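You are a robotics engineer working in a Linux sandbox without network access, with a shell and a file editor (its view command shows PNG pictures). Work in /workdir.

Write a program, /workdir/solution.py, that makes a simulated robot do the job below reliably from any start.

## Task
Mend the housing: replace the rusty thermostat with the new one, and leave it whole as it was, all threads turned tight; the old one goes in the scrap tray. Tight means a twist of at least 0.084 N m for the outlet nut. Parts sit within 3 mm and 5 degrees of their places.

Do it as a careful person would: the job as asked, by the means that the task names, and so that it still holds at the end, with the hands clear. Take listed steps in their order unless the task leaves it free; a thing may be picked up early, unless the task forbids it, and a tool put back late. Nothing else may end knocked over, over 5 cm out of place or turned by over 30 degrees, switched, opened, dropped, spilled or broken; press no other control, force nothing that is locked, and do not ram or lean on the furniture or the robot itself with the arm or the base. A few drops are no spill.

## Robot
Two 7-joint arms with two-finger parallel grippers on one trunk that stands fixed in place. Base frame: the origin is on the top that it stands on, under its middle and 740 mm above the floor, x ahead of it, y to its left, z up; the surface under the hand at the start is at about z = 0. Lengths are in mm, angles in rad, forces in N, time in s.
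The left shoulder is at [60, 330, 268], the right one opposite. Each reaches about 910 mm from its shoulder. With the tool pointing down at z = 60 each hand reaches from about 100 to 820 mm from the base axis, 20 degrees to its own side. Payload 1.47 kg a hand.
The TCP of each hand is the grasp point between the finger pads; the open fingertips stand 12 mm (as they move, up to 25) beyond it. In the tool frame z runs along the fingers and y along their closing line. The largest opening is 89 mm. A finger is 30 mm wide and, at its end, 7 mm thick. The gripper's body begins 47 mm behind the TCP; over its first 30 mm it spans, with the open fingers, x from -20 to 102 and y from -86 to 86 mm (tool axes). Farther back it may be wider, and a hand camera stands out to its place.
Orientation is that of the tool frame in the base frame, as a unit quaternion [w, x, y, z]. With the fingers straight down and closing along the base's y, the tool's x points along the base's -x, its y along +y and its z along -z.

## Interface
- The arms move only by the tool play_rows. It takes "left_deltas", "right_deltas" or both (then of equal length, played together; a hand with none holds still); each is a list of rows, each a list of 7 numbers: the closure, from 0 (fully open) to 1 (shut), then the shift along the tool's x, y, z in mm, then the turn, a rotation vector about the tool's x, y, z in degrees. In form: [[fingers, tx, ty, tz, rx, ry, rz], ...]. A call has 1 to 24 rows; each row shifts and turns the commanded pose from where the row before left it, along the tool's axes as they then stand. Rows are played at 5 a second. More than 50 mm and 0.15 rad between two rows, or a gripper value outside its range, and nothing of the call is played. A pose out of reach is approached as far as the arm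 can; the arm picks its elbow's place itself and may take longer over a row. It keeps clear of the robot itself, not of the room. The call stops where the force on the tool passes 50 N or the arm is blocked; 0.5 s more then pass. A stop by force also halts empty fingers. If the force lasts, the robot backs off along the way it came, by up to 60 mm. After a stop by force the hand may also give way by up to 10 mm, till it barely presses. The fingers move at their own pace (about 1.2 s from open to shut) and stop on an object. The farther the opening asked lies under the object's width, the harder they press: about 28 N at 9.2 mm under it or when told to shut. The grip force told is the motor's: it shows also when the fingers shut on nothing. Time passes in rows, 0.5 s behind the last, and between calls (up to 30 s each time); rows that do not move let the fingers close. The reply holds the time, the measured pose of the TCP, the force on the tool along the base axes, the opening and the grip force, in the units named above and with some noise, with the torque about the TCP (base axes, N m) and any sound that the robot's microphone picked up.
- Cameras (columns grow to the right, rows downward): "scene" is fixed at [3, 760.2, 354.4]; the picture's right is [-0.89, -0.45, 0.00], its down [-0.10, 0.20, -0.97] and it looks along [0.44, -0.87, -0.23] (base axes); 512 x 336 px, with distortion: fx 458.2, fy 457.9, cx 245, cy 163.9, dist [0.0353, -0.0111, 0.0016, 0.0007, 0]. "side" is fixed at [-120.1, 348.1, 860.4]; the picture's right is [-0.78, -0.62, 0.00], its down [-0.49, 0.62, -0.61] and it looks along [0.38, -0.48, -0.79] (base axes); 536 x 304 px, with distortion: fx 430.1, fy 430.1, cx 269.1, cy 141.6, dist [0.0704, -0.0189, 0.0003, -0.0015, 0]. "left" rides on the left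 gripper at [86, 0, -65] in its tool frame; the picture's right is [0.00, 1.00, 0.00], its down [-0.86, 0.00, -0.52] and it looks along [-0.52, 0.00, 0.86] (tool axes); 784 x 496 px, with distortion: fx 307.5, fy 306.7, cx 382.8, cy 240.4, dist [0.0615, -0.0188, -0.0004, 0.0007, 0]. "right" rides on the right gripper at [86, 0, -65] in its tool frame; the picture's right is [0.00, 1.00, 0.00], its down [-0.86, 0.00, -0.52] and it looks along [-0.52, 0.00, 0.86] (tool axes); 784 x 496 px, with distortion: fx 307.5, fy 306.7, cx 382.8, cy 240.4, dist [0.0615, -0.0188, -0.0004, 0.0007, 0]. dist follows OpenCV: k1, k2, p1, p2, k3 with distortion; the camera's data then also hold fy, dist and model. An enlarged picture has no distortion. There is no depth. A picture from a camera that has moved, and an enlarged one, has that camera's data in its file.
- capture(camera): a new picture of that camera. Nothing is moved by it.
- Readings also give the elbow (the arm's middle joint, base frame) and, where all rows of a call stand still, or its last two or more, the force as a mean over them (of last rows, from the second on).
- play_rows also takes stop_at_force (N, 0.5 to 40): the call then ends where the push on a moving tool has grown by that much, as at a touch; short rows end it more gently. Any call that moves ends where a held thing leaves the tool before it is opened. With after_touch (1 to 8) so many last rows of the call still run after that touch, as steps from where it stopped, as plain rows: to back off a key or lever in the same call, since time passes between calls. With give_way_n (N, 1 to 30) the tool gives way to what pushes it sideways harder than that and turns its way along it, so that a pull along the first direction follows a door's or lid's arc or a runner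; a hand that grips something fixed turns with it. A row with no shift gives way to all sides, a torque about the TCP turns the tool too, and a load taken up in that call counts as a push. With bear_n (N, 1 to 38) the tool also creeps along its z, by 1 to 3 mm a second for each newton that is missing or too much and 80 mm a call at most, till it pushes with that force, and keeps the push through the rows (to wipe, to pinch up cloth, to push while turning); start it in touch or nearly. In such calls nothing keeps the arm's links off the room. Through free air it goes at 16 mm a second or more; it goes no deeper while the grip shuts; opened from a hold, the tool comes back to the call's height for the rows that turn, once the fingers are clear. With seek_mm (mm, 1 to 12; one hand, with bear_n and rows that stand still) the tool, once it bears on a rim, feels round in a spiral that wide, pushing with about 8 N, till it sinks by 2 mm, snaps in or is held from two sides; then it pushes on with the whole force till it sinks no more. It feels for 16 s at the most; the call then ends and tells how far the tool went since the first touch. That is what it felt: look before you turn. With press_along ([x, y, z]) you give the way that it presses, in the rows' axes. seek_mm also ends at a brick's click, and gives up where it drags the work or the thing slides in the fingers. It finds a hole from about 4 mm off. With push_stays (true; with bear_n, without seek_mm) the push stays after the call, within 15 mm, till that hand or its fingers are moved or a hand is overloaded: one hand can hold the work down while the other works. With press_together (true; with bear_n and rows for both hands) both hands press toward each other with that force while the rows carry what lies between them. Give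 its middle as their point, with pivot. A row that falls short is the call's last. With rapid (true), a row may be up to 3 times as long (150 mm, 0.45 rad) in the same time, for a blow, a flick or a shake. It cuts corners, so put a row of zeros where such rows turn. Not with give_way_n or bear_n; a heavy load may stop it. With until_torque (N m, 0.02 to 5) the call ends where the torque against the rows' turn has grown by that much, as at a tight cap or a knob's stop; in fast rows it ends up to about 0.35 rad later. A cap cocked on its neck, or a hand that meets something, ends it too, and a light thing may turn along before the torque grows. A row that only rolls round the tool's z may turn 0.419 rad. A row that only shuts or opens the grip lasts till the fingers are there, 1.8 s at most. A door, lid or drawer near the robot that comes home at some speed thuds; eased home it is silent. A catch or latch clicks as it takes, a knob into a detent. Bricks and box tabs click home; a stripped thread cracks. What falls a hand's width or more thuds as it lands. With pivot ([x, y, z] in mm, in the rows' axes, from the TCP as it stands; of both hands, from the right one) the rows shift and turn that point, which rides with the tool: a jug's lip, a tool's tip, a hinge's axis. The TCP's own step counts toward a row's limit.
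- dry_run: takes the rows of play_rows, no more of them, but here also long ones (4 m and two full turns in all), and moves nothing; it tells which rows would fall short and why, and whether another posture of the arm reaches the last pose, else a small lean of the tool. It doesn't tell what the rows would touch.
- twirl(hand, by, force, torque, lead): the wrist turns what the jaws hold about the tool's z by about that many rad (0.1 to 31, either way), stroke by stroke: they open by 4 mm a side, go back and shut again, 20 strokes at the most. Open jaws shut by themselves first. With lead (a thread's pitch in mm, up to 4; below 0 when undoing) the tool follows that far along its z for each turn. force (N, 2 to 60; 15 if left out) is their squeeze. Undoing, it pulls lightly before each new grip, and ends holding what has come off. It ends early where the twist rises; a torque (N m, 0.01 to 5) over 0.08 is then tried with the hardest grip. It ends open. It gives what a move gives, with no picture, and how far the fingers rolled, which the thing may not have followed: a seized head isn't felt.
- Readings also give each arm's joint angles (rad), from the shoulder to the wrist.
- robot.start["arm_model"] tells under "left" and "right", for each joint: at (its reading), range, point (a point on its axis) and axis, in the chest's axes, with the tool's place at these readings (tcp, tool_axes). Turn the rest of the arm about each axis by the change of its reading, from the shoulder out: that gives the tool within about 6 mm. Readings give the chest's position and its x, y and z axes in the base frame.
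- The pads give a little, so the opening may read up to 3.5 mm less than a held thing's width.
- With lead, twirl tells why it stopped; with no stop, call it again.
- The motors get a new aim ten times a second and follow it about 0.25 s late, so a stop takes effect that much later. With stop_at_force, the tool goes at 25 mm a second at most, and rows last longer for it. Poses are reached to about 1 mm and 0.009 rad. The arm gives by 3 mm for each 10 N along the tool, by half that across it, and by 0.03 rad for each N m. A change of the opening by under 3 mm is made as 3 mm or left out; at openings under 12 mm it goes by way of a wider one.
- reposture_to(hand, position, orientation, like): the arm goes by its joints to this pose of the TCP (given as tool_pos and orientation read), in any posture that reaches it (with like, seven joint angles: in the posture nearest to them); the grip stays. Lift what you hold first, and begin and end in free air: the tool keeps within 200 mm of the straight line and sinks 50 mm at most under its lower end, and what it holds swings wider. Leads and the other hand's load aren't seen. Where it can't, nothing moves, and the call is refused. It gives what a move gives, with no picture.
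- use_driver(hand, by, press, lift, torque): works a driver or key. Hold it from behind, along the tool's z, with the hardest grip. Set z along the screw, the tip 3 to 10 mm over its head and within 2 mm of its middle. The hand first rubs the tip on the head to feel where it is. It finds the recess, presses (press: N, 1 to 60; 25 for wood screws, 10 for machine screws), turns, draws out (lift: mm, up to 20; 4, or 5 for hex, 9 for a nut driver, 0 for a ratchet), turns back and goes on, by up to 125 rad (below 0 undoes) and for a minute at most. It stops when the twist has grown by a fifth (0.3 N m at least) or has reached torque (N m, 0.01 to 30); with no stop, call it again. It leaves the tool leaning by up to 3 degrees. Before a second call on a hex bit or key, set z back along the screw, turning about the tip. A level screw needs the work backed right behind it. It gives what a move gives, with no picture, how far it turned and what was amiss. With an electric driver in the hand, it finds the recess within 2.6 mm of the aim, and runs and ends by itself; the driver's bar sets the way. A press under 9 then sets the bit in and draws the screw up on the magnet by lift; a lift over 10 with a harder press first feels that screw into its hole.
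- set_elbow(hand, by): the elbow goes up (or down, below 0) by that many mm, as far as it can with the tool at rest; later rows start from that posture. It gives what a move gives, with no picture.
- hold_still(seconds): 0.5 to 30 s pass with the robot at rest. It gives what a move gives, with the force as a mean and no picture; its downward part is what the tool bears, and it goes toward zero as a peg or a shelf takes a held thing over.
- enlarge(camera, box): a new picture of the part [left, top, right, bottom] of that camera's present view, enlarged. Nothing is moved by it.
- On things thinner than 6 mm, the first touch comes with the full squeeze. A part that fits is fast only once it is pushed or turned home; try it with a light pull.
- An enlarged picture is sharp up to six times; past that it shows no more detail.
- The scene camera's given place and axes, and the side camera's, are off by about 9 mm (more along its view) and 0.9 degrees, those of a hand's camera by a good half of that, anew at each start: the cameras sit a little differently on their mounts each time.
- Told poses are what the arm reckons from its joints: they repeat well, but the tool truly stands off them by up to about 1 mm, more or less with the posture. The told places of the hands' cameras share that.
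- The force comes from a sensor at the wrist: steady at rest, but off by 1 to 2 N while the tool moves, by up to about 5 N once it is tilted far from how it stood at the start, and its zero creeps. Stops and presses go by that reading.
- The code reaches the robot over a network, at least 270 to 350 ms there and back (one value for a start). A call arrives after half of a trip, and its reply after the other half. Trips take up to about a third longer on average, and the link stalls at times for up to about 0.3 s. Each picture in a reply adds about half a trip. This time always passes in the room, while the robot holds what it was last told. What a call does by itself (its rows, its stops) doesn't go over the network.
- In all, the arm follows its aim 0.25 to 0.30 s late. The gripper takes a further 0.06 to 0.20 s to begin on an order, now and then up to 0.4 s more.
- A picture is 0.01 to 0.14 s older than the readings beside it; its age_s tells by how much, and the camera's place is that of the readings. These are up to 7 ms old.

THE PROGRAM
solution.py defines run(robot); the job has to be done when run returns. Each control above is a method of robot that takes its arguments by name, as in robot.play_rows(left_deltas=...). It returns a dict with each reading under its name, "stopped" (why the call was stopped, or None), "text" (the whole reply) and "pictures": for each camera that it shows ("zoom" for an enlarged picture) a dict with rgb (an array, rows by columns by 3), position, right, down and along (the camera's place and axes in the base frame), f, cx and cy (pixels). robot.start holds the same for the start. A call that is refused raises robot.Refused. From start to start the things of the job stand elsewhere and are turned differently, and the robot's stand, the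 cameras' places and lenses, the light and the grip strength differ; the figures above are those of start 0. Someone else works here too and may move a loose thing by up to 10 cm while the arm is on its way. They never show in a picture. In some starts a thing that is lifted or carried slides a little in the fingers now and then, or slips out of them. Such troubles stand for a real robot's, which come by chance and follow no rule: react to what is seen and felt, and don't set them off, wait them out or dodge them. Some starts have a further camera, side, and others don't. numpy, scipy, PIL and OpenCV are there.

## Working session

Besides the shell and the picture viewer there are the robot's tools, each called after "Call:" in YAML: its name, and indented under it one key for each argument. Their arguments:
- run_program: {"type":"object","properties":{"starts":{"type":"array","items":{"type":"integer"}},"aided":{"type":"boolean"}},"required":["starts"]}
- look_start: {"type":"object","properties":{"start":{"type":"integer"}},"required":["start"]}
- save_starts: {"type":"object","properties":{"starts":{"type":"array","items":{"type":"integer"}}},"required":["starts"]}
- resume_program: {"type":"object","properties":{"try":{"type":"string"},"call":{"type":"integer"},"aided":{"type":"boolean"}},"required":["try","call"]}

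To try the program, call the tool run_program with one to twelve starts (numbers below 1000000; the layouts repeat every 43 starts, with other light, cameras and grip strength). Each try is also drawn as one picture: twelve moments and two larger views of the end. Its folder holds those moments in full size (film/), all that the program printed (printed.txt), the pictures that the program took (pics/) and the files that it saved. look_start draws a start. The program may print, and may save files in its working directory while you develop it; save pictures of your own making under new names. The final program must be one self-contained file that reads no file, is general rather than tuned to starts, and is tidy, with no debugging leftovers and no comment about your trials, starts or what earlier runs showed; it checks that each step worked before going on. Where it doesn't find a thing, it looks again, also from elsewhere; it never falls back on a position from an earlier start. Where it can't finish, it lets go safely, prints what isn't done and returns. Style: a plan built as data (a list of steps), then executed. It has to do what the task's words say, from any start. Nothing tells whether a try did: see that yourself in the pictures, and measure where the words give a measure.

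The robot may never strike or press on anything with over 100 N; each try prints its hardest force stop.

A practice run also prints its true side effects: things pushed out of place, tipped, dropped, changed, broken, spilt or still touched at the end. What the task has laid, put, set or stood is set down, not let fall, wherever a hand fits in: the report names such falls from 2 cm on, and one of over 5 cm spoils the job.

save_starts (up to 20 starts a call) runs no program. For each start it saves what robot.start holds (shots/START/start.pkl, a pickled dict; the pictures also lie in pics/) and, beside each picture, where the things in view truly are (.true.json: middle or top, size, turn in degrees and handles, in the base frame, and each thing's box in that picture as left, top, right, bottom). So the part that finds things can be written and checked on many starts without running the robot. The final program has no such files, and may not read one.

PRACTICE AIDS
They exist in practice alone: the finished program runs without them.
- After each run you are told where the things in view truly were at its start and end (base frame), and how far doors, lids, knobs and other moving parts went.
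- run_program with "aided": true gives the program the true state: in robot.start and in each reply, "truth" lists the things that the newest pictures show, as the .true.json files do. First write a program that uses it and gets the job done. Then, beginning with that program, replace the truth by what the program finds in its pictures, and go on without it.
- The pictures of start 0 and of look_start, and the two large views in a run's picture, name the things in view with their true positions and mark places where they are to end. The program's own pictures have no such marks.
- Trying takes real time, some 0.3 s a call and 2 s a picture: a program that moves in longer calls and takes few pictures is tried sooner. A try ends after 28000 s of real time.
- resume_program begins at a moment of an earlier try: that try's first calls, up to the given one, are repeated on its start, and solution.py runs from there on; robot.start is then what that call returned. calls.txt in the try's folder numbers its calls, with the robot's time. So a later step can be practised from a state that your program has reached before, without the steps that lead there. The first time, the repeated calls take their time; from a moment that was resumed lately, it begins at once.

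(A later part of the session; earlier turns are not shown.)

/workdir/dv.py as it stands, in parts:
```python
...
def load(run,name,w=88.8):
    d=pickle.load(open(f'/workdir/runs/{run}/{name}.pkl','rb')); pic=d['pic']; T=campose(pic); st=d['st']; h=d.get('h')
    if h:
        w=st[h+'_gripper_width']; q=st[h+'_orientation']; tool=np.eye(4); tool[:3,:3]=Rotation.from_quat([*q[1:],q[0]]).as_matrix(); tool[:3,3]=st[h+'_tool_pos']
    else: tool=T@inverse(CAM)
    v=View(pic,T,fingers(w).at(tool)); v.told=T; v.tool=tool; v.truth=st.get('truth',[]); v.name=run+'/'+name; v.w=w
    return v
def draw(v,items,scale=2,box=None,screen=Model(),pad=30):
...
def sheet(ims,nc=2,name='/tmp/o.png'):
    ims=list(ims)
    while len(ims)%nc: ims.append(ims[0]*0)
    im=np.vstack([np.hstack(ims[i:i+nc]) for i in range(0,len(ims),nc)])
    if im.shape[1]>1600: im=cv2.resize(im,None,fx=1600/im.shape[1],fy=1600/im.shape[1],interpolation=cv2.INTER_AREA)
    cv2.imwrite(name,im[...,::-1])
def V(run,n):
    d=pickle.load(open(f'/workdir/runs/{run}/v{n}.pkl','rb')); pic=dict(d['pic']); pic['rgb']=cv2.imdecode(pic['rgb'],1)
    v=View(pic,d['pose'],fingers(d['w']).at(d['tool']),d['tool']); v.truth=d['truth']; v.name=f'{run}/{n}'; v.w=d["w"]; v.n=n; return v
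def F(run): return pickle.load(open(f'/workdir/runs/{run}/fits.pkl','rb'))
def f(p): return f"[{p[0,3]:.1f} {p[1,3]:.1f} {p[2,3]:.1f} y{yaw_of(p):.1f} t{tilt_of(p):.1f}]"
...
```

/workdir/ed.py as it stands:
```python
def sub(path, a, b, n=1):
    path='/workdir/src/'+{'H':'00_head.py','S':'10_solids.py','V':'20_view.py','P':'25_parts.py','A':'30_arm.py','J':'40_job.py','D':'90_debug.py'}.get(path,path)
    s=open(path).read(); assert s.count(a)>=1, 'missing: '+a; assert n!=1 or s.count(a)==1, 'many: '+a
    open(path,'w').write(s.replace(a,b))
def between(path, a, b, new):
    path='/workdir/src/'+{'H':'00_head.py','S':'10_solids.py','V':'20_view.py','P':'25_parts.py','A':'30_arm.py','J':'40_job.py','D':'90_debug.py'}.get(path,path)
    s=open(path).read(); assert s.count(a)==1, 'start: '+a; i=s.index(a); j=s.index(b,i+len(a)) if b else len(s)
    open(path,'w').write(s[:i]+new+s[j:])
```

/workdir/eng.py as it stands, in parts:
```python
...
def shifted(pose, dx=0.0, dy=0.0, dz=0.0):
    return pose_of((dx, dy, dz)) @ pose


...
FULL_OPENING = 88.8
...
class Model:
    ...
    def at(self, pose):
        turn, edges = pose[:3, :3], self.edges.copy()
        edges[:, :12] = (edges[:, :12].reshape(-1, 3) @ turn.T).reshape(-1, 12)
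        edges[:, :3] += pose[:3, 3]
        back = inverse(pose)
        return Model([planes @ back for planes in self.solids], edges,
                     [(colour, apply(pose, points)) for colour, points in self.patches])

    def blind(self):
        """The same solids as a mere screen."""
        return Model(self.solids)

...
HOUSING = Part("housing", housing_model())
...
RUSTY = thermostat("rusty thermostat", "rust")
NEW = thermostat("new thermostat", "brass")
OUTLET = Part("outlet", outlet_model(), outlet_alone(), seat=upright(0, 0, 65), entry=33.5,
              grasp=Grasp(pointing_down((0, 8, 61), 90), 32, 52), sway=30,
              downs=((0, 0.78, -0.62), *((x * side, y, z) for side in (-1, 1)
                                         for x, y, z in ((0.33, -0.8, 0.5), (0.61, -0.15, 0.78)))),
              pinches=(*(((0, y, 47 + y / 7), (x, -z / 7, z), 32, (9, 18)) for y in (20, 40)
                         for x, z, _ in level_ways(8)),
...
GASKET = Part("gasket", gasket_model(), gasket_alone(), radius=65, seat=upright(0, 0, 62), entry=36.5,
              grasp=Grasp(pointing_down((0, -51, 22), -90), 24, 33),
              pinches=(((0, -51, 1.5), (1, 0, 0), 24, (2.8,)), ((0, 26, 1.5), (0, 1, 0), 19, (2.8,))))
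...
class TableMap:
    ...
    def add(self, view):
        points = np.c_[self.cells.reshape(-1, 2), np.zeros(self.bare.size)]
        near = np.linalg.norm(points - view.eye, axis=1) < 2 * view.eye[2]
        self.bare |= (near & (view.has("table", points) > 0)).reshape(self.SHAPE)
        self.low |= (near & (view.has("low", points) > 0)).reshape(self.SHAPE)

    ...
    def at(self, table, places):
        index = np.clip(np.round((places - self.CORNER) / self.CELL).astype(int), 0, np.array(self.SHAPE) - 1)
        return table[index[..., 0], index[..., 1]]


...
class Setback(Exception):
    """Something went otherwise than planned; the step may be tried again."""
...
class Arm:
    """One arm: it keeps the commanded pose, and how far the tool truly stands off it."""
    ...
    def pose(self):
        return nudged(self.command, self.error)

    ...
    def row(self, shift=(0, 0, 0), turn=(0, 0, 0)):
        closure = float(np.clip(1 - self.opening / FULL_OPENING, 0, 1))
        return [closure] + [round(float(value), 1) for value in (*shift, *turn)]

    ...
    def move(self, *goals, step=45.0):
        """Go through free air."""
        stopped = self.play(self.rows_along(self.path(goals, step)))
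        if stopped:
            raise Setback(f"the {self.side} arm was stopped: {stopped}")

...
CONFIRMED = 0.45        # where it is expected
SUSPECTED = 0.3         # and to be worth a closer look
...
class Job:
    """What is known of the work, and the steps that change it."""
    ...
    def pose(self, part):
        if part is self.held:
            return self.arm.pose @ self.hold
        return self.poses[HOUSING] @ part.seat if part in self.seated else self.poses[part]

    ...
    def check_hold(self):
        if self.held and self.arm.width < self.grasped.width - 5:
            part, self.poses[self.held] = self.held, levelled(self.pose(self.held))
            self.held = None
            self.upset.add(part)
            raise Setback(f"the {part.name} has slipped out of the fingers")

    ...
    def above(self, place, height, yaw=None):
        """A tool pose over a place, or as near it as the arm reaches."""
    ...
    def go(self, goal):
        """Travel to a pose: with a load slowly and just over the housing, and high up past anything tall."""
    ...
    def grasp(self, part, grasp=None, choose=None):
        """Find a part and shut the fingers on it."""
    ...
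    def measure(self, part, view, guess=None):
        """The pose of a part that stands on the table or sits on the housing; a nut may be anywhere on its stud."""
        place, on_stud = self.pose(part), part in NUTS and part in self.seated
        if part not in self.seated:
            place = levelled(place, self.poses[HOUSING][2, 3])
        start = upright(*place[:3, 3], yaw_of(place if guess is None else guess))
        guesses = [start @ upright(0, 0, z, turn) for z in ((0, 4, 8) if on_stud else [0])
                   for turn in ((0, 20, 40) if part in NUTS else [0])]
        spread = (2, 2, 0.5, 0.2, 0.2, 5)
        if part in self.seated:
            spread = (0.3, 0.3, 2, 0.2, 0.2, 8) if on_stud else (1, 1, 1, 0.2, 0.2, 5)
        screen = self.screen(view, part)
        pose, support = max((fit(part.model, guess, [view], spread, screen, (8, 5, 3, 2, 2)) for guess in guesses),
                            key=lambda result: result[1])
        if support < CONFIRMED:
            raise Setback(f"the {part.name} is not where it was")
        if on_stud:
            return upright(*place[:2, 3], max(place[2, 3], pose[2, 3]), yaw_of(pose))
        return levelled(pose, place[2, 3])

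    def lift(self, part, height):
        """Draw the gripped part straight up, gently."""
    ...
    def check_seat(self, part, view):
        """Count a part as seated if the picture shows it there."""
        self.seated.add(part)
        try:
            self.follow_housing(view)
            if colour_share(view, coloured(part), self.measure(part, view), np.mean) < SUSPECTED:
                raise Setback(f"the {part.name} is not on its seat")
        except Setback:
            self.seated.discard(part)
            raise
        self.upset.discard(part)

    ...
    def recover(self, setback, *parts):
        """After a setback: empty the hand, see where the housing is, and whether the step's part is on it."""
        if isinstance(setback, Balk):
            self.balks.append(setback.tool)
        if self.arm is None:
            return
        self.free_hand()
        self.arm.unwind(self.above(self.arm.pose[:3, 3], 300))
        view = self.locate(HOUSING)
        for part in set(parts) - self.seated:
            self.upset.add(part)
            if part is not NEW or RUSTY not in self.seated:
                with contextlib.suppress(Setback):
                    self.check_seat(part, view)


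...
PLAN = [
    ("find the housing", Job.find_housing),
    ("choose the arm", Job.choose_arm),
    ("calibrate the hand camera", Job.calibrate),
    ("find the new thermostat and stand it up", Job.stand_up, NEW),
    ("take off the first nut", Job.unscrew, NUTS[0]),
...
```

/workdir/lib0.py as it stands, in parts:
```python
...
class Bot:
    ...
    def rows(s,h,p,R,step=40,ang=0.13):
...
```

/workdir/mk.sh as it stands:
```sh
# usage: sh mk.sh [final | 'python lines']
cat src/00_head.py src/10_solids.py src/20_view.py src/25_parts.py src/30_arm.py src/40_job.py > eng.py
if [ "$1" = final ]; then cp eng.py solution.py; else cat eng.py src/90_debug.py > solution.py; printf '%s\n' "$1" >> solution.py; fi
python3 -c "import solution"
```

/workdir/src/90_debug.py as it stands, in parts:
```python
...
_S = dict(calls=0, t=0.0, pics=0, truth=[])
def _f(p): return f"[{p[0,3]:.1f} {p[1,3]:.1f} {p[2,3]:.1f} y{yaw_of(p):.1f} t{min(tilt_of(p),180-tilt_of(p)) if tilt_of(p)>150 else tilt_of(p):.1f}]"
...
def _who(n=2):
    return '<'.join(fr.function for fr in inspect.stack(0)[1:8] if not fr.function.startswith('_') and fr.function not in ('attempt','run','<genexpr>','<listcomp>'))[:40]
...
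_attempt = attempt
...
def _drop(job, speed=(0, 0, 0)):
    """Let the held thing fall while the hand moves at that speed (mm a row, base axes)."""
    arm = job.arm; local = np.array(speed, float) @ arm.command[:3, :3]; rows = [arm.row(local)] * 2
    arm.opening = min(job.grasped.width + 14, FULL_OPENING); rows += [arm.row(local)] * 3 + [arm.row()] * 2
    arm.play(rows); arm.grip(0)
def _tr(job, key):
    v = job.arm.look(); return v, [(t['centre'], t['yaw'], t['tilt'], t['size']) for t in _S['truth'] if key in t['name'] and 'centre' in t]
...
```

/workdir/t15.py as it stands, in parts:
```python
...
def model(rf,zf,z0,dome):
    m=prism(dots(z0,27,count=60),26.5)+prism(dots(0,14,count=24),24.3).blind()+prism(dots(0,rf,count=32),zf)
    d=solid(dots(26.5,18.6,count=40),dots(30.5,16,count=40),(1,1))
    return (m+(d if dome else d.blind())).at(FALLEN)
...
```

Call:
run_program:
  starts: [7,20,31,50,53,73,90,115]
  aided: true

```text
start 7: the program ran to its end; ended at 905 s after 370 calls; force stops 0; side effects: none; picture: runs/038_start7/film.png
truly, at the start (base frame, mm): new thermostat middle [231.0, 227.0, 21.0], turned -70.0 degrees; outlet gasket middle [550.0, 18.0, 64.0], turned 0.0 degrees; water outlet middle [550.0, 46.0, 102.0], turned 0.0 degrees; outlet nut middle [501.0, 30.0, 90.0], turned 0.0 degrees; outlet nut middle [599.0, 30.0, 90.0], turned 0.0 degrees; scrap tray top [870.0, 60.0, 4.0], turned 0.0 degrees; thermostat leaflet middle [660.0, 253.0, 133.0], turned 1.0 degrees; thermostat housing middle [550.0, 26.0, 49.0], turned 0.0 degrees; spares board middle [260.0, 40.0, 17.0], turned 0.0 degrees
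truly, at the end (base frame, mm): new thermostat middle [547.0, 30.0, 56.0], turned -5.0 degrees; outlet gasket middle [546.0, 18.0, 64.0], turned -4.0 degrees; water outlet middle [548.0, 45.0, 101.0], turned -4.0 degrees; outlet nut middle [498.0, 33.0, 90.0], turned -29.0 degrees; outlet nut middle [596.0, 26.0, 90.0], turned 160.0 degrees; rusty thermostat middle [844.0, 34.0, 25.0], turned 24.0 degrees; scrap tray top [870.0, 60.0, 4.0], turned 0.0 degrees; thermostat housing middle [547.0, 25.0, 49.0], turned -4.0 degrees; thermostat leaflet middle [660.0, 253.0, 133.0], turned 1.0 degrees; spares board middle [260.0, 40.0, 17.0], turned 0.0 degrees; scrap tray middle [870.0, 60.0, 15.0], turned 0.0 degrees
SLIDE gasket [ 0.35  0.35 -2.4 ] [-3.43  0.   -0.49]
setback (seat the new thermostat): the new thermostat is not where it was
SLIDE outlet [ -0.06  -4.13 -11.6 ] [ 0.53 -0.01 -0.24]
END 904.5 370 pics 82 cpu 59.576263312

start 20: the program ran to its end; ended at 962 s after 396 calls; force stops 0; side effects: none; picture: runs/038_start20/film.png
truly, at the start (base frame, mm): new thermostat middle [461.0, -125.0, 22.0], turned 21.0 degrees; outlet gasket middle [550.0, 18.0, 64.0], turned 0.0 degrees; water outlet middle [550.0, 46.0, 102.0], turned 0.0 degrees; outlet nut middle [501.0, 30.0, 90.0], turned 0.0 degrees; outlet nut middle [599.0, 30.0, 90.0], turned 0.0 degrees; scrap tray top [870.0, 60.0, 4.0], turned 0.0 degrees; spares board middle [365.0, -90.0, 17.0], turned -1.0 degrees; thermostat leaflet middle [660.0, 304.0, 133.0], turned 10.0 degrees; thermostat housing middle [550.0, 26.0, 49.0], turned 0.0 degrees
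truly, at the end (base frame, mm): new thermostat middle [551.0, 30.0, 56.0], turned -179.0 degrees; outlet gasket middle [551.0, 18.0, 64.0], turned 0.0 degrees; water outlet middle [550.0, 47.0, 101.0], turned -1.0 degrees; outlet nut middle [501.0, 31.0, 90.0], turned 169.0 degrees; outlet nut middle [599.0, 30.0, 90.0], turned -19.0 degrees; rusty thermostat middle [840.0, 23.0, 25.0], turned 25.0 degrees; scrap tray top [870.0, 60.0, 4.0], turned 0.0 degrees; thermostat housing middle [550.0, 26.0, 49.0], turned 0.0 degrees; spares board middle [365.0, -90.0, 17.0], turned -1.0 degrees; thermostat leaflet middle [660.0, 304.0, 133.0], turned 10.0 degrees; scrap tray middle [870.0, 60.0, 15.0], turned 0.0 degrees
END 962.1 396 pics 84 cpu 90.417558538

start 31: the program ran to its end; ended at 973 s after 406 calls; force stops 0; side effects: none; picture: runs/038_start31/film.png
truly, at the start (base frame, mm): new thermostat middle [263.0, 97.0, 22.0], turned -63.0 degrees; outlet gasket middle [450.0, 18.0, 64.0], turned 0.0 degrees; water outlet middle [450.0, 46.0, 102.0], turned 0.0 degrees; outlet nut middle [401.0, 30.0, 90.0], turned 0.0 degrees; outlet nut middle [499.0, 30.0, 90.0], turned 0.0 degrees; scrap tray top [770.0, 60.0, 4.0], turned 0.0 degrees; thermostat leaflet middle [485.0, 303.0, 133.0], turned -8.0 degrees; thermostat housing middle [450.0, 26.0, 49.0], turned 0.0 degrees; spares board middle [149.0, 121.0, 17.0], turned 17.0 degrees
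truly, at the end (base frame, mm): new thermostat middle [451.0, 30.0, 56.0], turned -1.0 degrees; outlet gasket middle [451.0, 17.0, 64.0], turned -1.0 degrees; water outlet middle [451.0, 45.0, 101.0], turned -1.0 degrees; outlet nut middle [402.0, 31.0, 90.0], turned 23.0 degrees; outlet nut middle [500.0, 28.0, 90.0], turned 33.0 degrees; rusty thermostat middle [740.0, 27.0, 25.0], turned 28.0 degrees; scrap tray top [770.0, 60.0, 4.0], turned 0.0 degrees; thermostat housing middle [451.0, 25.0, 49.0], turned -1.0 degrees; thermostat leaflet middle [485.0, 303.0, 133.0], turned -8.0 degrees; spares board middle [149.0, 121.0, 17.0], turned 17.0 degrees; scrap tray middle [770.0, 60.0, 15.0], turned 0.0 degrees
setback (screw on the second nut): the second nut is not where it was
END 972.8 406 pics 89 cpu 91.369170962

start 50: the program ran to its end; ended at 929 s after 391 calls; force stops 0; side effects: none; picture: runs/038_start50/film.png
truly, at the start (base frame, mm): new thermostat middle [231.0, 227.0, 21.0], turned -70.0 degrees; outlet gasket middle [550.0, 18.0, 64.0], turned 0.0 degrees; water outlet middle [550.0, 46.0, 102.0], turned 0.0 degrees; outlet nut middle [501.0, 30.0, 90.0], turned 0.0 degrees; outlet nut middle [599.0, 30.0, 90.0], turned 0.0 degrees; scrap tray top [870.0, 60.0, 4.0], turned 0.0 degrees; thermostat housing middle [550.0, 26.0, 49.0], turned 0.0 degrees; thermostat leaflet middle [660.0, 253.0, 133.0], turned 1.0 degrees; spares board middle [260.0, 40.0, 17.0], turned 0.0 degrees
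truly, at the end (base frame, mm): new thermostat middle [549.0, 29.0, 56.0], turned -179.0 degrees; outlet gasket middle [549.0, 17.0, 64.0], turned 0.0 degrees; water outlet middle [548.0, 45.0, 101.0], turned 0.0 degrees; outlet nut middle [500.0, 29.0, 90.0], turned 163.0 degrees; outlet nut middle [598.0, 30.0, 90.0], turned -21.0 degrees; rusty thermostat middle [839.0, 24.0, 25.0], turned 25.0 degrees; scrap tray top [870.0, 60.0, 4.0], turned 0.0 degrees; thermostat housing middle [549.0, 25.0, 49.0], turned 1.0 degrees; thermostat leaflet middle [660.0, 253.0, 133.0], turned 1.0 degrees; spares board middle [260.0, 40.0, 17.0], turned 0.0 degrees; scrap tray middle [870.0, 60.0, 15.0], turned 0.0 degrees
setback (screw on the first nut): the first nut is not where it was
END 928.9 391 pics 91 cpu 57.465784865

start 53: the program ran to its end; ended at 916 s after 368 calls; force stops 0; side effects: none; picture: runs/038_start53/film.png
truly, at the start (base frame, mm): new thermostat middle [348.0, 63.0, 21.0], turned -158.0 degrees; outlet gasket middle [500.0, 18.0, 64.0], turned 0.0 degrees; water outlet middle [500.0, 46.0, 102.0], turned 0.0 degrees; outlet nut middle [451.0, 30.0, 90.0], turned 0.0 degrees; outlet nut middle [549.0, 30.0, 90.0], turned 0.0 degrees; scrap tray top [820.0, 60.0, 4.0], turned 0.0 degrees; thermostat leaflet middle [502.0, 293.0, 133.0], turned -10.0 degrees; thermostat housing middle [500.0, 26.0, 49.0], turned 0.0 degrees; spares board middle [210.0, 40.0, 17.0], turned 0.0 degrees
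truly, at the end (base frame, mm): new thermostat middle [499.0, 29.0, 56.0], turned -2.0 degrees; outlet gasket middle [499.0, 17.0, 64.0], turned -3.0 degrees; water outlet middle [499.0, 44.0, 101.0], turned -2.0 degrees; outlet nut middle [450.0, 31.0, 90.0], turned 35.0 degrees; outlet nut middle [547.0, 27.0, 90.0], turned -26.0 degrees; rusty thermostat middle [781.0, 22.0, 25.0], turned 26.0 degrees; scrap tray top [820.0, 60.0, 4.0], turned 0.0 degrees; thermostat housing middle [498.0, 25.0, 49.0], turned -2.0 degrees; thermostat leaflet middle [502.0, 293.0, 133.0], turned -10.0 degrees; spares board middle [210.0, 40.0, 17.0], turned 0.0 degrees; scrap tray middle [820.0, 60.0, 15.0], turned 0.0 degrees
SLIDE rusty thermostat [  0.91   0.02 -10.77] [-0.1   3.56 -0.2 ]
setback (seat the new thermostat): the new thermostat has slipped out of the fingers
END 915.3 368 pics 82 cpu 50.218618347

start 73: the program ran to its end; ended at 1012 s after 409 calls; force stops 0; side effects: none; picture: runs/038_start73/film.png
truly, at the start (base frame, mm): new thermostat middle [332.0, 224.0, 21.0], turned 135.0 degrees; outlet gasket middle [218.0, 50.0, 64.0], turned -90.0 degrees; water outlet middle [246.0, 50.0, 102.0], turned -90.0 degrees; outlet nut middle [230.0, 99.0, 90.0], turned -90.0 degrees; outlet nut middle [230.0, 1.0, 90.0], turned -90.0 degrees; scrap tray top [260.0, -270.0, 4.0], turned -90.0 degrees; thermostat leaflet middle [535.0, 73.0, 133.0], turned -90.0 degrees; spares board middle [240.0, 340.0, 17.0], turned -90.0 degrees; scrap tray middle [260.0, -270.0, 15.0], turned -90.0 degrees; thermostat housing middle [226.0, 50.0, 49.0], turned -90.0 degrees
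truly, at the end (base frame, mm): new thermostat middle [230.0, 47.0, 56.0], turned -91.0 degrees; outlet gasket middle [219.0, 47.0, 64.0], turned -90.0 degrees; water outlet middle [246.0, 47.0, 101.0], turned -90.0 degrees; outlet nut middle [231.0, 97.0, 90.0], turned -115.0 degrees; outlet nut middle [230.0, -1.0, 90.0], turned -63.0 degrees; rusty thermostat middle [245.0, -256.0, 25.0], turned -72.0 degrees; scrap tray top [260.0, -270.0, 4.0], turned -90.0 degrees; thermostat housing middle [226.0, 48.0, 49.0], turned -90.0 degrees; thermostat leaflet middle [535.0, 73.0, 133.0], turned -90.0 degrees; spares board middle [240.0, 340.0, 17.0], turned -90.0 degrees; scrap tray middle [260.0, -270.0, 15.0], turned -90.0 degrees
SLIDE outlet [-0.05 -2.33 -0.46] [-3.58  0.03 -0.31]
SLIDE gasket [ 0.61  0.62 -1.81] [-2.56 -0.05 -0.61]
setback (seat the new thermostat): the new thermostat has slipped out of the fingers
SLIDE gasket [-0.09  0.33 -2.2 ] [-2.6   0.03 -0.01]
END 1011.3 409 pics 91 cpu 66.339360087

start 90: the program ran to its end; ended at 953 s after 365 calls; force stops 0; side effects: none; picture: runs/038_start90/film.png
truly, at the start (base frame, mm): new thermostat middle [416.0, 122.0, 21.0], turned -110.0 degrees; outlet gasket middle [550.0, 18.0, 64.0], turned 0.0 degrees; water outlet middle [550.0, 46.0, 102.0], turned 0.0 degrees; outlet nut middle [501.0, 30.0, 90.0], turned 0.0 degrees; outlet nut middle [599.0, 30.0, 90.0], turned 0.0 degrees; scrap tray top [870.0, 60.0, 4.0], turned 0.0 degrees; thermostat leaflet middle [431.0, 312.0, 133.0], turned -8.0 degrees; spares board middle [260.0, 40.0, 17.0], turned 0.0 degrees; thermostat housing middle [550.0, 26.0, 49.0], turned 0.0 degrees
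truly, at the end (base frame, mm): new thermostat middle [544.0, 32.0, 56.0], turned 177.0 degrees; outlet gasket middle [544.0, 21.0, 64.0], turned -4.0 degrees; water outlet middle [545.0, 49.0, 101.0], turned -3.0 degrees; outlet nut middle [495.0, 35.0, 90.0], turned -27.0 degrees; outlet nut middle [592.0, 29.0, 90.0], turned -27.0 degrees; rusty thermostat middle [838.0, 24.0, 25.0], turned 25.0 degrees; scrap tray top [870.0, 60.0, 4.0], turned 0.0 degrees; thermostat housing middle [543.0, 28.0, 49.0], turned -4.0 degrees; thermostat leaflet middle [431.0, 312.0, 133.0], turned -8.0 degrees; spares board middle [260.0, 40.0, 17.0], turned 0.0 degrees
setback (put the rusty thermostat in the scrap tray): the rusty thermostat is not where it was
END 952.4 365 pics 82 cpu 65.168251562

start 115: the program ran to its end; ended at 919 s after 368 calls; force stops 0; side effects: none; picture: runs/038_start115/film.png
truly, at the start (base frame, mm): new thermostat middle [391.0, 212.0, 21.0], turned 77.0 degrees; outlet gasket middle [218.0, 50.0, 64.0], turned -90.0 degrees; water outlet middle [246.0, 50.0, 102.0], turned -90.0 degrees; outlet nut middle [230.0, 99.0, 90.0], turned -90.0 degrees; outlet nut middle [230.0, 1.0, 90.0], turned -90.0 degrees; scrap tray top [260.0, -270.0, 4.0], turned -90.0 degrees; thermostat leaflet middle [539.0, 2.0, 133.0], turned -91.0 degrees; spares board middle [240.0, 340.0, 17.0], turned -90.0 degrees; thermostat housing middle [226.0, 50.0, 49.0], turned -90.0 degrees; scrap tray middle [260.0, -270.0, 15.0], turned -90.0 degrees
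truly, at the end (base frame, mm): new thermostat middle [228.0, 51.0, 56.0], turned 88.0 degrees; outlet gasket middle [216.0, 51.0, 64.0], turned -91.0 degrees; water outlet middle [244.0, 51.0, 101.0], turned -91.0 degrees; outlet nut middle [229.0, 100.0, 90.0], turned -115.0 degrees; outlet nut middle [227.0, 2.0, 90.0], turned -56.0 degrees; rusty thermostat middle [245.0, -257.0, 25.0], turned -72.0 degrees; scrap tray top [260.0, -270.0, 4.0], turned -90.0 degrees; thermostat housing middle [224.0, 51.0, 49.0], turned -91.0 degrees; spares board middle [240.0, 340.0, 17.0], turned -90.0 degrees; thermostat leaflet middle [539.0, 2.0, 133.0], turned -91.0 degrees; scrap tray middle [260.0, -270.0, 15.0], turned -90.0 degrees
END 918.5 368 pics 80 cpu 49.10178663
```

```bash
cd /workdir; cat > sb.py <<'E'
import sys,re,glob
run=sys.argv[1]
for d in sorted(glob.glob(f'runs/{run}_start*')):
    if len(sys.argv)>2 and d.split('start')[1] not in sys.argv[2:]: continue
    L=open(d+'/log.txt').read().split('\n')
    tw=[[float(x) for x in re.findall(r'-?[\d.]+',l)] for l in L if l.startswith('twists')]
    print('##',d[5:],'twists',[round(max(sum(t[i:i+3])/3 for i in range(len(t)-2)),2) for t in tw])
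    for i,l in enumerate(L):
        if l.startswith('setback'):
            key={'nut':'nut','new th':'new th','rusty':'rusty','gasket':'gasket','outlet':'water'}
            k=next((v for a,v in key.items() if a in l.split(')')[0]),'zzz')
            for x in L[max(0,i-7):i+1]:
                x=re.sub(r'<([a-z]+ [a-z]+) (\[[^>]*)>',lambda m:'<'+m[2].replace('.0','').replace(',','')+'>' if k in m[1] or 'housing' in m[1] else '',x)
                x=re.sub(r'told-cmd \[[^]]*\] | Tz \S+|look err \[[^]]*\]|<travel|<go','',x); print('   ',re.sub(' +',' ',x)[:150])
E
python3 sb.py 038
```

```text
## 038_start115 twists [0.18, 0.18, 0.24]
## 038_start20 twists [0.14, 0.16, 0.16]
## 038_start31 twists [0.2, 0.16, 0.17]
     fit model [326.0 114.9 0.4 y-2.0 t0.0] sup 0.90 moved [ 0.02 -0. 0.1 ]
     763.7 #309 r move<grasp<put_on<screw_on [326.0 114.8 101.5 y-151.9 t0.0] F [-0.2, 0.6, 0.2] w 23.6 q3,7 25 39
     766.6 #310 r feel<grasp<put_on<screw_on [326.1 114.8 51.5 y-151.9 t0.0] F [-0.2, -0.1, -0.2] w 23.6 q3,7 23 41
     #311 <[401 30 90] 25 0> <[280 49 5] -102 0> <[451 26 49] 0 0>
     fit second nut [326.1 114.6 0.4 y-1.9 t0.0] sup 0.01 moved [ 0.03 -0.24 0.01]
     fit second nut [326.5 114.3 0.4 y18.2 t0.0] sup 0.01 moved [ 0.41 -0.51 -0. ]
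     fit second nut [326.0 114.7 0.4 y38.1 t0.0] sup 0.01 moved [-0.09 -0.16 0.01]
    setback (screw on the second nut): the second nut is not where it was
## 038_start50 twists [0.17, 0.18, 0.25]
     fit model [335.9 192.6 -1.5 y-10.6 t0.2] sup 0.00 moved [0. 0. 0.]
     581.5 #238 r move<grasp<put_on<screw_on [405.0 70.1 101.5 y-28.2 t0.0] F [-0.1, 0.2, -0.1] w 24.4 q3,7 12 -99
     584.4 #239 r feel<grasp<put_on<screw_on [404.9 70.1 51.5 y-28.2 t0.0] F [-0.1, 0.2, 0.2] w 24.4 q3,7 12 -97
     #240 <[370 -1 5] -114 0> <[365 136 5] -104 0> <[550 26 49] 0 0>
     fit first nut [404.7 70.3 -0.1 y1.9 t0.0] sup 0.01 moved [-0.26 0.15 -0.01]
     fit first nut [404.2 69.5 -0.1 y21.8 t0.0] sup 0.01 moved [-0.76 -0.61 -0.02]
     fit first nut [404.6 69.7 -0.1 y41.8 t0.0] sup 0.00 moved [-0.4 -0.42 -0.01]
    setback (screw on the first nut): the first nut is not where it was
## 038_start53 twists [0.18, 0.2, 0.27]
     439.0 #159 r move<close_on<grasp<put_on [348.6 62.8 93.4 y-158.7 t0.1] F [-0.3, -0.6, 0.3] w 29.9 q3,7 5 34
     441.9 #160 r feel<close_on<grasp<put_on [348.5 62.8 56.4 y-158.7 t0.1] F [-0.3, -0.5, 0.6] w 29.9 q3,7 5 34
     443.7 #161 r grip<close_on<grasp<put_on [348.5 62.8 56.4 y-158.7 t0.1] F [-0.2, -0.4, 0.3] w 12.0 q3,7 5 34
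     #162 <[348 63 21] -158 0> <[499 26 49] 0 0>
     fit new thermostat [348.3 63.2 0.5 y-158.6 t0.0] sup 0.88 moved [-0.6 -0.32 0.36]
     446.1 #163 r feel<lift<put_on [348.5 62.8 71.4 y-158.7 t0.1] F [-0.4, -0.6, -0.6] w 12.0 q3,7 5 34
     449.6 #164 r move<insert<put_on [484.9 32.9 176.3 y-178.1 t0.4] F [-0.1, -0.4, 0.5] w 0.0 q3,7 -3 38 heard: thud stopped in row 14 (right hand): the 
    setback (seat the new thermostat): the new thermostat has slipped out of the fingers
## 038_start7 twists [0.17, 0.21, 0.21]
     fit model [231.4 227.3 2.0 y110.3 t0.0] sup 0.98 moved [0.05 0.02 0.21]
     fit model [218.3 223.5 -1.4 y107.4 t0.0] sup 0.44 moved [-0.19 -0.1 -0.1 ]
     fit model [226.7 234.6 0.8 y78.7 t0.0] sup 0.30 moved [-0.13 -0.12 0.15]
     424.5 #156 r move<grasp<put_on [231.4 227.3 151.3 y-69.7 t0.1] F [-0.8, -0.2, 0.2] w 30.0 q3,7 25 -29
     427.4 #157 r feel<grasp<put_on [231.4 227.3 101.3 y-69.7 t0.1] F [-0.5, -0.2, 0.1] w 30.0 q3,7 24 -28
     #158 <[180 224 21] -68 0> <[548 26 49] -1 0>
     fit new thermostat [231.5 228.2 -0.0 y110.2 t0.0] sup 0.03 moved [ 0.09 0.96 -0.03]
    setback (seat the new thermostat): the new thermostat is not where it was
## 038_start73 twists [0.18, 0.17, 0.22]
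     226.8 #67 l unscrew<<module> [230.4 1.2 119.0 y-121.1 t0.0] F [0.0, 0.4, 0.9] w 13.3 q3,7 14 119
     233.5 #68 l unscrew<<module> [230.4 1.2 119.8 y-121.1 t0.0] F [0.1, 0.1, 0.6] w 13.3 q3,7 13 118
     235.4 #69 l feel<unscrew [230.4 1.3 126.8 y-121.1 t0.0] F [0.0, 0.1, 0.2] w 13.3 q3,7 13 118
     237.0 #70 l feel<lift<unscrew [230.4 1.3 136.8 y-121.1 t0.0] F [0.2, 0.3, 0.4] w 13.3 q3,7 13 118
     dry 3 every row is in reach
     241.3 #72 l move<set_down<put_away<lay_asi [240.0 200.0 121.5 y-151.1 t0.1] F [0.1, 0.1, 0.6] w 13.3 q3,7 -10 72
     243.4 #73 l feel<set_down<put_away<lay_asi [240.0 200.0 89.3 y-151.1 t0.1] F [0.5, -0.2, 0.5] w 0.0 q3,7 -10 71 stopped in row 4 (left hand): the hel
    setback (take off the second nut): the second nut has slipped out of the fingers
     470.6 #170 l move<close_on<grasp<put_on [332.9 224.1 93.3 y134.5 t0.0] F [0.1, 0.4, 0.9] w 29.9 q3,7 -5 -23
     473.6 #171 l feel<close_on<grasp<put_on [332.8 224.1 56.3 y134.5 t0.0] F [0.3, 0.4, 0.9] w 29.9 q3,7 -5 -23
     475.5 #172 l grip<close_on<grasp<put_on [332.8 224.1 56.3 y134.5 t0.0] F [0.4, 0.3, 0.9] w 12.0 q3,7 -5 -23
     #173 <[332 224 21] 135 0> <[227 50 49] -90 0>
     fit new thermostat [332.8 224.9 0.2 y133.9 t0.0] sup 0.86 moved [-0.68 0.86 0.25]
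     477.8 #174 l feel<lift<put_on [332.9 224.1 71.3 y134.5 t0.0] F [0.1, 0.3, 0.0] w 12.0 q3,7 -5 -23
     480.4 #175 l move<insert<put_on [310.5 187.7 181.0 y125.4 t0.3] F [0.2, 0.5, 0.3] w 0.0 q3,7 -1 -25 heard: thud stopped in row 9 (left hand): the hel
    setback (seat the new thermostat): the new thermostat has slipped out of the fingers
## 038_start90 twists [0.22, 0.17, 0.23]
     fit model [872.3 56.4 2.0 y-0.8 t0.1] sup 0.83 moved [ 0.35 -0.08 -0.31]
     fit model [866.5 53.9 -4.8 y64.0 t0.0] sup 0.18 moved [-1.91 0.29 -1.61]
     442.8 #144 r move<locate<grasp<scrap [551.4 29.5 205.0 y-30.2 t0.0] F [-0.3, -0.3, 0.0] w 29.6 q3,7 34 -103
     444.2 #145 set_elbow {'hand': 'right', 'by': 150} -> {'tool_pos': [551.5, 29.9, 205.0], 'elbow': [233.1, -251.0, 496.9], 'wrist_torque': [0.05, -0.05
     #146 <[550 30 56] 0 0> <[550 26 49] 0 0>
     fit model [550.9 29.6 0.3 y-0.5 t0.2] sup 0.89 moved [-0.47 0.04 0.35]
     fit rusty thermostat [550.5 29.7 35.2 y-0.4 t0.0] sup 0.44 moved [-0.31 0.11 -0.12]
    setback (put the rusty thermostat in the scrap tray): the rusty thermostat is not where it was
```

```bash
cd /workdir; cat > sup.py <<'E'
import sys,re,glob,collections
import numpy as np
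# lowest supports per part and run
for d in sorted(glob.glob(f'runs/{sys.argv[1]}_start*')):
    R=collections.defaultdict(dict); n=0
    for l in open(d+'/log.txt'):
        m=re.match(r' +#(\d+) look',l)
        if m: n=int(m[1])
        m=re.match(r' +fit (.*) \[.*\] sup ([\d.]+)',l)
        if m and m[1]!='model': k=m[1].split()[-1][:3] if 'thermo' not in m[1] else m[1][:3]; R[k][n]=max(R[k].get(n,0),float(m[2]))
    print(d[5:],{k:sorted((s,n) for n,s in v.items())[:2] for k,v in R.items()})
E
python3 sup.py 038 | tr -d "'(" | sed 's/), /; /g; s/)//g'; python3 - <<'E'
from dv import *
fits=F('038_start90'); v=V('038_start90',146); p=[x for x in fits if x[0]==146][-1][2]
n2=[x for x in fits if x[1]=='rusty thermostat'][2]
sheet([draw(v,[(RUSTY.model,p)],screen=HOUSING.model.blind().at([x for x in fits if x[0]==146][0][2])),draw(V('038_start90',n2[0]),[(RUSTY.model,n2[2])])])
E
```

```text
038_start115 {nut: [0.63, 41; 0.63, 74], out: [0.73, 109; 0.75, 229], gas: [0.55, 93; 0.69, 95], rus: [0.7, 154; 0.71, 141], new: [0.67, 172; 0.68, 169]}
038_start20 {new: [0.68, 25; 0.75, 195], nut: [0.65, 70; 0.69, 102], out: [0.77, 111; 0.8, 114], gas: [0.52, 120; 0.63, 122], rus: [0.68, 165; 0.74, 168]}
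038_start31 {new: [0.69, 21; 0.85, 26], nut: [0.01, 311; 0.43, 315], out: [0.81, 107; 0.85, 110], gas: [0.59, 116; 0.71, 222], rus: [0.73, 157; 0.82, 160]}
038_start50 {nut: [0.01, 240; 0.45, 244], out: [0.84, 89; 0.87, 92], gas: [0.6, 98; 0.62, 100], rus: [0.69, 145; 0.75, 148], new: [0.8, 170; 0.81, 174]}
038_start53 {nut: [0.71, 71; 0.73, 39], out: [0.84, 80; 0.86, 234], gas: [0.56, 89; 0.69, 91], rus: [0.82, 137; 0.85, 147], new: [0.23, 167; 0.8, 174]}
038_start7 {nut: [0.77, 76; 0.79, 241], out: [0.83, 85; 0.88, 231], gas: [0.71, 123; 0.72, 194], rus: [0.66, 134; 0.78, 137], new: [0.03, 158; 0.47, 162]}
038_start73 {nut: [0.45, 77; 0.72, 342], out: [0.83, 91; 0.83, 268], gas: [0.6, 97; 0.65, 99], rus: [0.75, 158; 0.81, 145], new: [0.48, 178; 0.76, 185]}
038_start90 {nut: [0.52, 43; 0.63, 297], out: [0.8, 86; 0.81, 84], gas: [0.48, 92; 0.54, 94], rus: [0.44, 146; 0.66, 153], new: [0.68, 185; 0.71, 182]}
```

View /tmp/o.png

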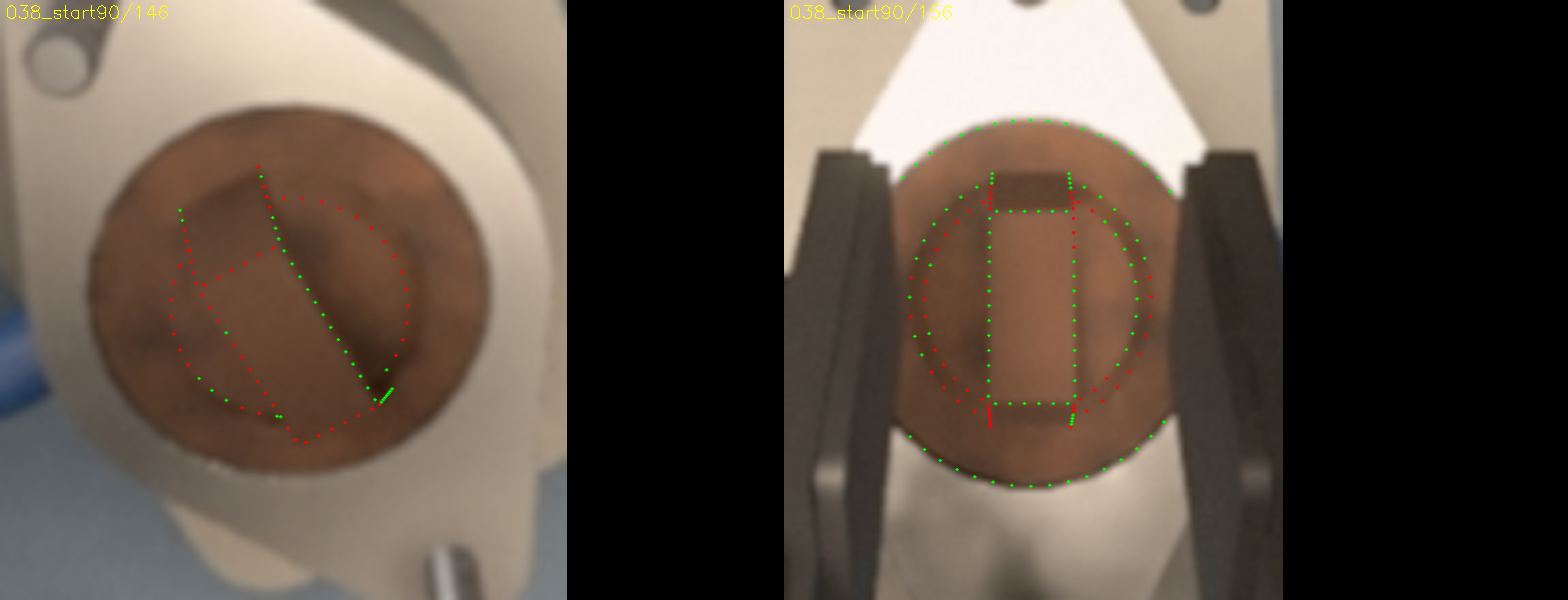

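```bash
cd /workdir; cat > e3.py <<'E'
from ed import *
sub('J','''        if support < CONFIRMED:
            raise Setback(f"the {part.name} is not where it was")
        if on_stud:''','''        if support < (SUSPECTED if part in self.seated else CONFIRMED):
            raise Setback(f"the {part.name} is not where it was")
        if on_stud:''')
sub('J','''        for part in set(parts) - self.seated:
            self.upset.add(part)
            if part is not NEW or RUSTY not in self.seated:
                with contextlib.suppress(Setback):
                    self.check_seat(part, view)
''','''        for part in parts:
            self.upset.add(part)
            with contextlib.suppress(Setback):
                self.check_seat(part, view)
''')
sub('J','''        """Count a part as seated if the picture shows it there."""
        self.seated.add(part)
''','''        """Count a part as seated if the picture shows it there."""
        if part is NEW and RUSTY in self.seated:
            return
        self.seated.add(part)
''')
E
python3 e3.py; cat > x1.py <<'E'
def _EXPERIMENT(job):
    out = sys.__stdout__
    for part, h, sp, at in _DROPS:
        job.upset.discard(part); job.grasp(part); job.lift(part, 15)
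        job.go(job.above(at, 205)); job.arm.move(shifted(job.arm.pose, dz=h - 205)); p0 = job.pose(part)[:3, 3]
        _drop(job, np.array(sp, float))
        try: job.check_hold()
        except Setback as e: job.recover(e, part)
        key = {OUTLET: 'water', GASKET: 'gasket', NEW: 'new th'}.get(part, 'nut')
        v, t = _tr(job, key); print('DROP', part.name, h, sp, v.n, [(x[0], x[2]) for x in t])
        ok = _attempt(job, 'stand', Job.lay_aside, part); v, t = _tr(job, key); print('RESULT', ok, _S['t'], [(x[0], x[2]) for x in t])
_RESUME=('/workdir/runs/021_start27/state9.pkl', 9)
E
python3 - <<'E'
import pickle
from dv import *
st=pickle.load(open('runs/021_start27/state9.pkl','rb')); print({k:f(v) for k,v in st['poses'].items()},st['arm'])
E
```

```text
{'housing': '[449.5 31.1 0.6 y0.4 t0.1]', 'scrap tray': '[768.6 59.2 -0.1 y0.0 t0.0]', 'new thermostat': '[269.7 205.0 0.0 y47.2 t0.0]', 'first nut': '[300.1 20.9 0.0 y-2.1 t0.0]', 'second nut': '[323.6 114.5 0.0 y35.5 t0.0]', 'outlet': '[320.1 -94.5 0.0 y105.7 t0.0]', 'gasket': '[475.0 -144.6 0.0 y-30.3 t0.0]', 'rusty thermostat': '[734.6 25.2 4.0 y-152.2 t0.0]'} right
```

```bash
cd /workdir; sh mk.sh "$(cat x1.py)
_DROPS=[(NUTS[0],160,(0,0,0),(580,-90)),(NUTS[0],160,(8,3,0),(560,-60)),(NUTS[0],160,(-3,6,0),(450,-50)),(NUTS[1],100,(5,-5,0),(400,130)),(NEW,180,(8,0,0),(560,150)),(NEW,190,(-12,4,0),(600,-80)),(GASKET,170,(5,3,0),(420,-30)),(GASKET,170,(-8,0,0),(380,-100))]"
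```

```text
(no output)
```

Call:
resume_program:
  try: "021_start27"
  call: 135
  aided: true

```text
start 27: the program ran to its end; ended at 380 s after 5 calls; force stops 0; side effects: none; picture: runs/039_start27/film.png
truly, at the start (base frame, mm): new thermostat middle [270.0, 205.0, 21.0], turned -133.0 degrees; outlet gasket middle [450.0, 18.0, 64.0], turned 0.0 degrees; water outlet middle [450.0, 46.0, 102.0], turned 0.0 degrees; outlet nut middle [401.0, 30.0, 90.0], turned 0.0 degrees; outlet nut middle [499.0, 30.0, 90.0], turned 0.0 degrees; scrap tray top [770.0, 60.0, 4.0], turned 0.0 degrees; thermostat leaflet middle [564.0, 272.0, 133.0], turned -7.0 degrees; thermostat housing middle [450.0, 26.0, 49.0], turned 0.0 degrees; spares board middle [160.0, 40.0, 17.0], turned 0.0 degrees
truly, at the end (base frame, mm): new thermostat middle [270.0, 205.0, 21.0], turned -133.0 degrees; outlet gasket middle [469.0, -156.0, 2.0], turned -30.0 degrees; water outlet middle [305.0, -99.0, 37.0], turned 106.0 degrees; outlet nut middle [355.0, -9.0, 5.0], turned -100.0 degrees; outlet nut middle [324.0, 114.0, 5.0], turned -133.0 degrees; scrap tray top [770.0, 60.0, 4.0], turned 0.0 degrees; spares board middle [160.0, 40.0, 17.0], turned 0.0 degrees; thermostat housing middle [450.0, 26.0, 49.0], turned 0.0 degrees; thermostat leaflet middle [564.0, 272.0, 133.0], turned -7.0 degrees
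END 378.9 140 pics 2 cpu 3.220293046
```

```bash
cd /workdir; grep -E "^(DROP|RESULT|setback|Trace|.*Error|END)" runs/039_start27/log.txt | cut -c1-200
```

```text
Traceback (most recent call last):
END 378.9 140 pics 2 cpu 3.220293046
```

```bash
cd /workdir; cat > x4.py <<'E'
_D = dict(left=None, step=None, job=None, todo=None, rnd=None)
_lift0 = Job.lift
def _lift(self, part, height):
    _lift0(self, part, height)
    if _D['step'] in _D['todo'] and (part is not OUTLET or height == 14 or _D['step'] == 11):
        _D['left'] = int(_D['rnd'].integers(4, 34)); _D['job'] = self
Job.lift = _lift
_play1 = Arm.play
def _play2(self, rows, **o):
    job = _D['job']
    if _S['t'] > _LIMIT: raise KeyboardInterrupt
    if _D['left'] is None or job.held is None or 'peel' in _who() and 'lift' in _who() or rows[0][0] < 1:
        if job and job.held is None: _D['left'] = None
        return _play1(self, rows, **o)
    if _D['left'] >= len(rows):
        _D['left'] -= len(rows); return _play1(self, rows, **o)
    k = _D['left']; _D['left'] = None; _D['todo'].discard(_D['step'])
    c = float(np.clip(1 - (job.grasped.width + 12) / FULL_OPENING, 0, 1))
    _play1(self, rows[:k] + [[c] + r[1:] for r in rows[k:k + 3]] + [[c] + [0] * 6] * 2 + [self.row()], **o); _play1(self, [self.row()])
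    print('TESTDROP', job.held.name, _f(job.pose(job.held)))
    return 'test drop'
Arm.play = _play2
_attempt1 = attempt
def attempt(job, *step):
    if _D['todo'] is None:
        s = int(os.getcwd().split('start')[-1]) if 'start' in os.getcwd() else int(abs(job.arms[0].command[0, 3]) * 10)
        _D['rnd'] = np.random.default_rng(s); _D['todo'] = set(_D['rnd'].choice(_STEPS, _NDROP, replace=False).tolist()); print('TODO', _D['todo'])
    _D['step'] = [s[0] for s in PLAN].index(step[0]); _D['left'] = None
    return _attempt1(job, *step)
_LIMIT = 1500; _STEPS = [4, 5, 6, 7, 8, 9, 10, 11, 12, 13]; _NDROP = 4
E
sh mk.sh "$(cat x4.py)"
```

```text
(no output)
```

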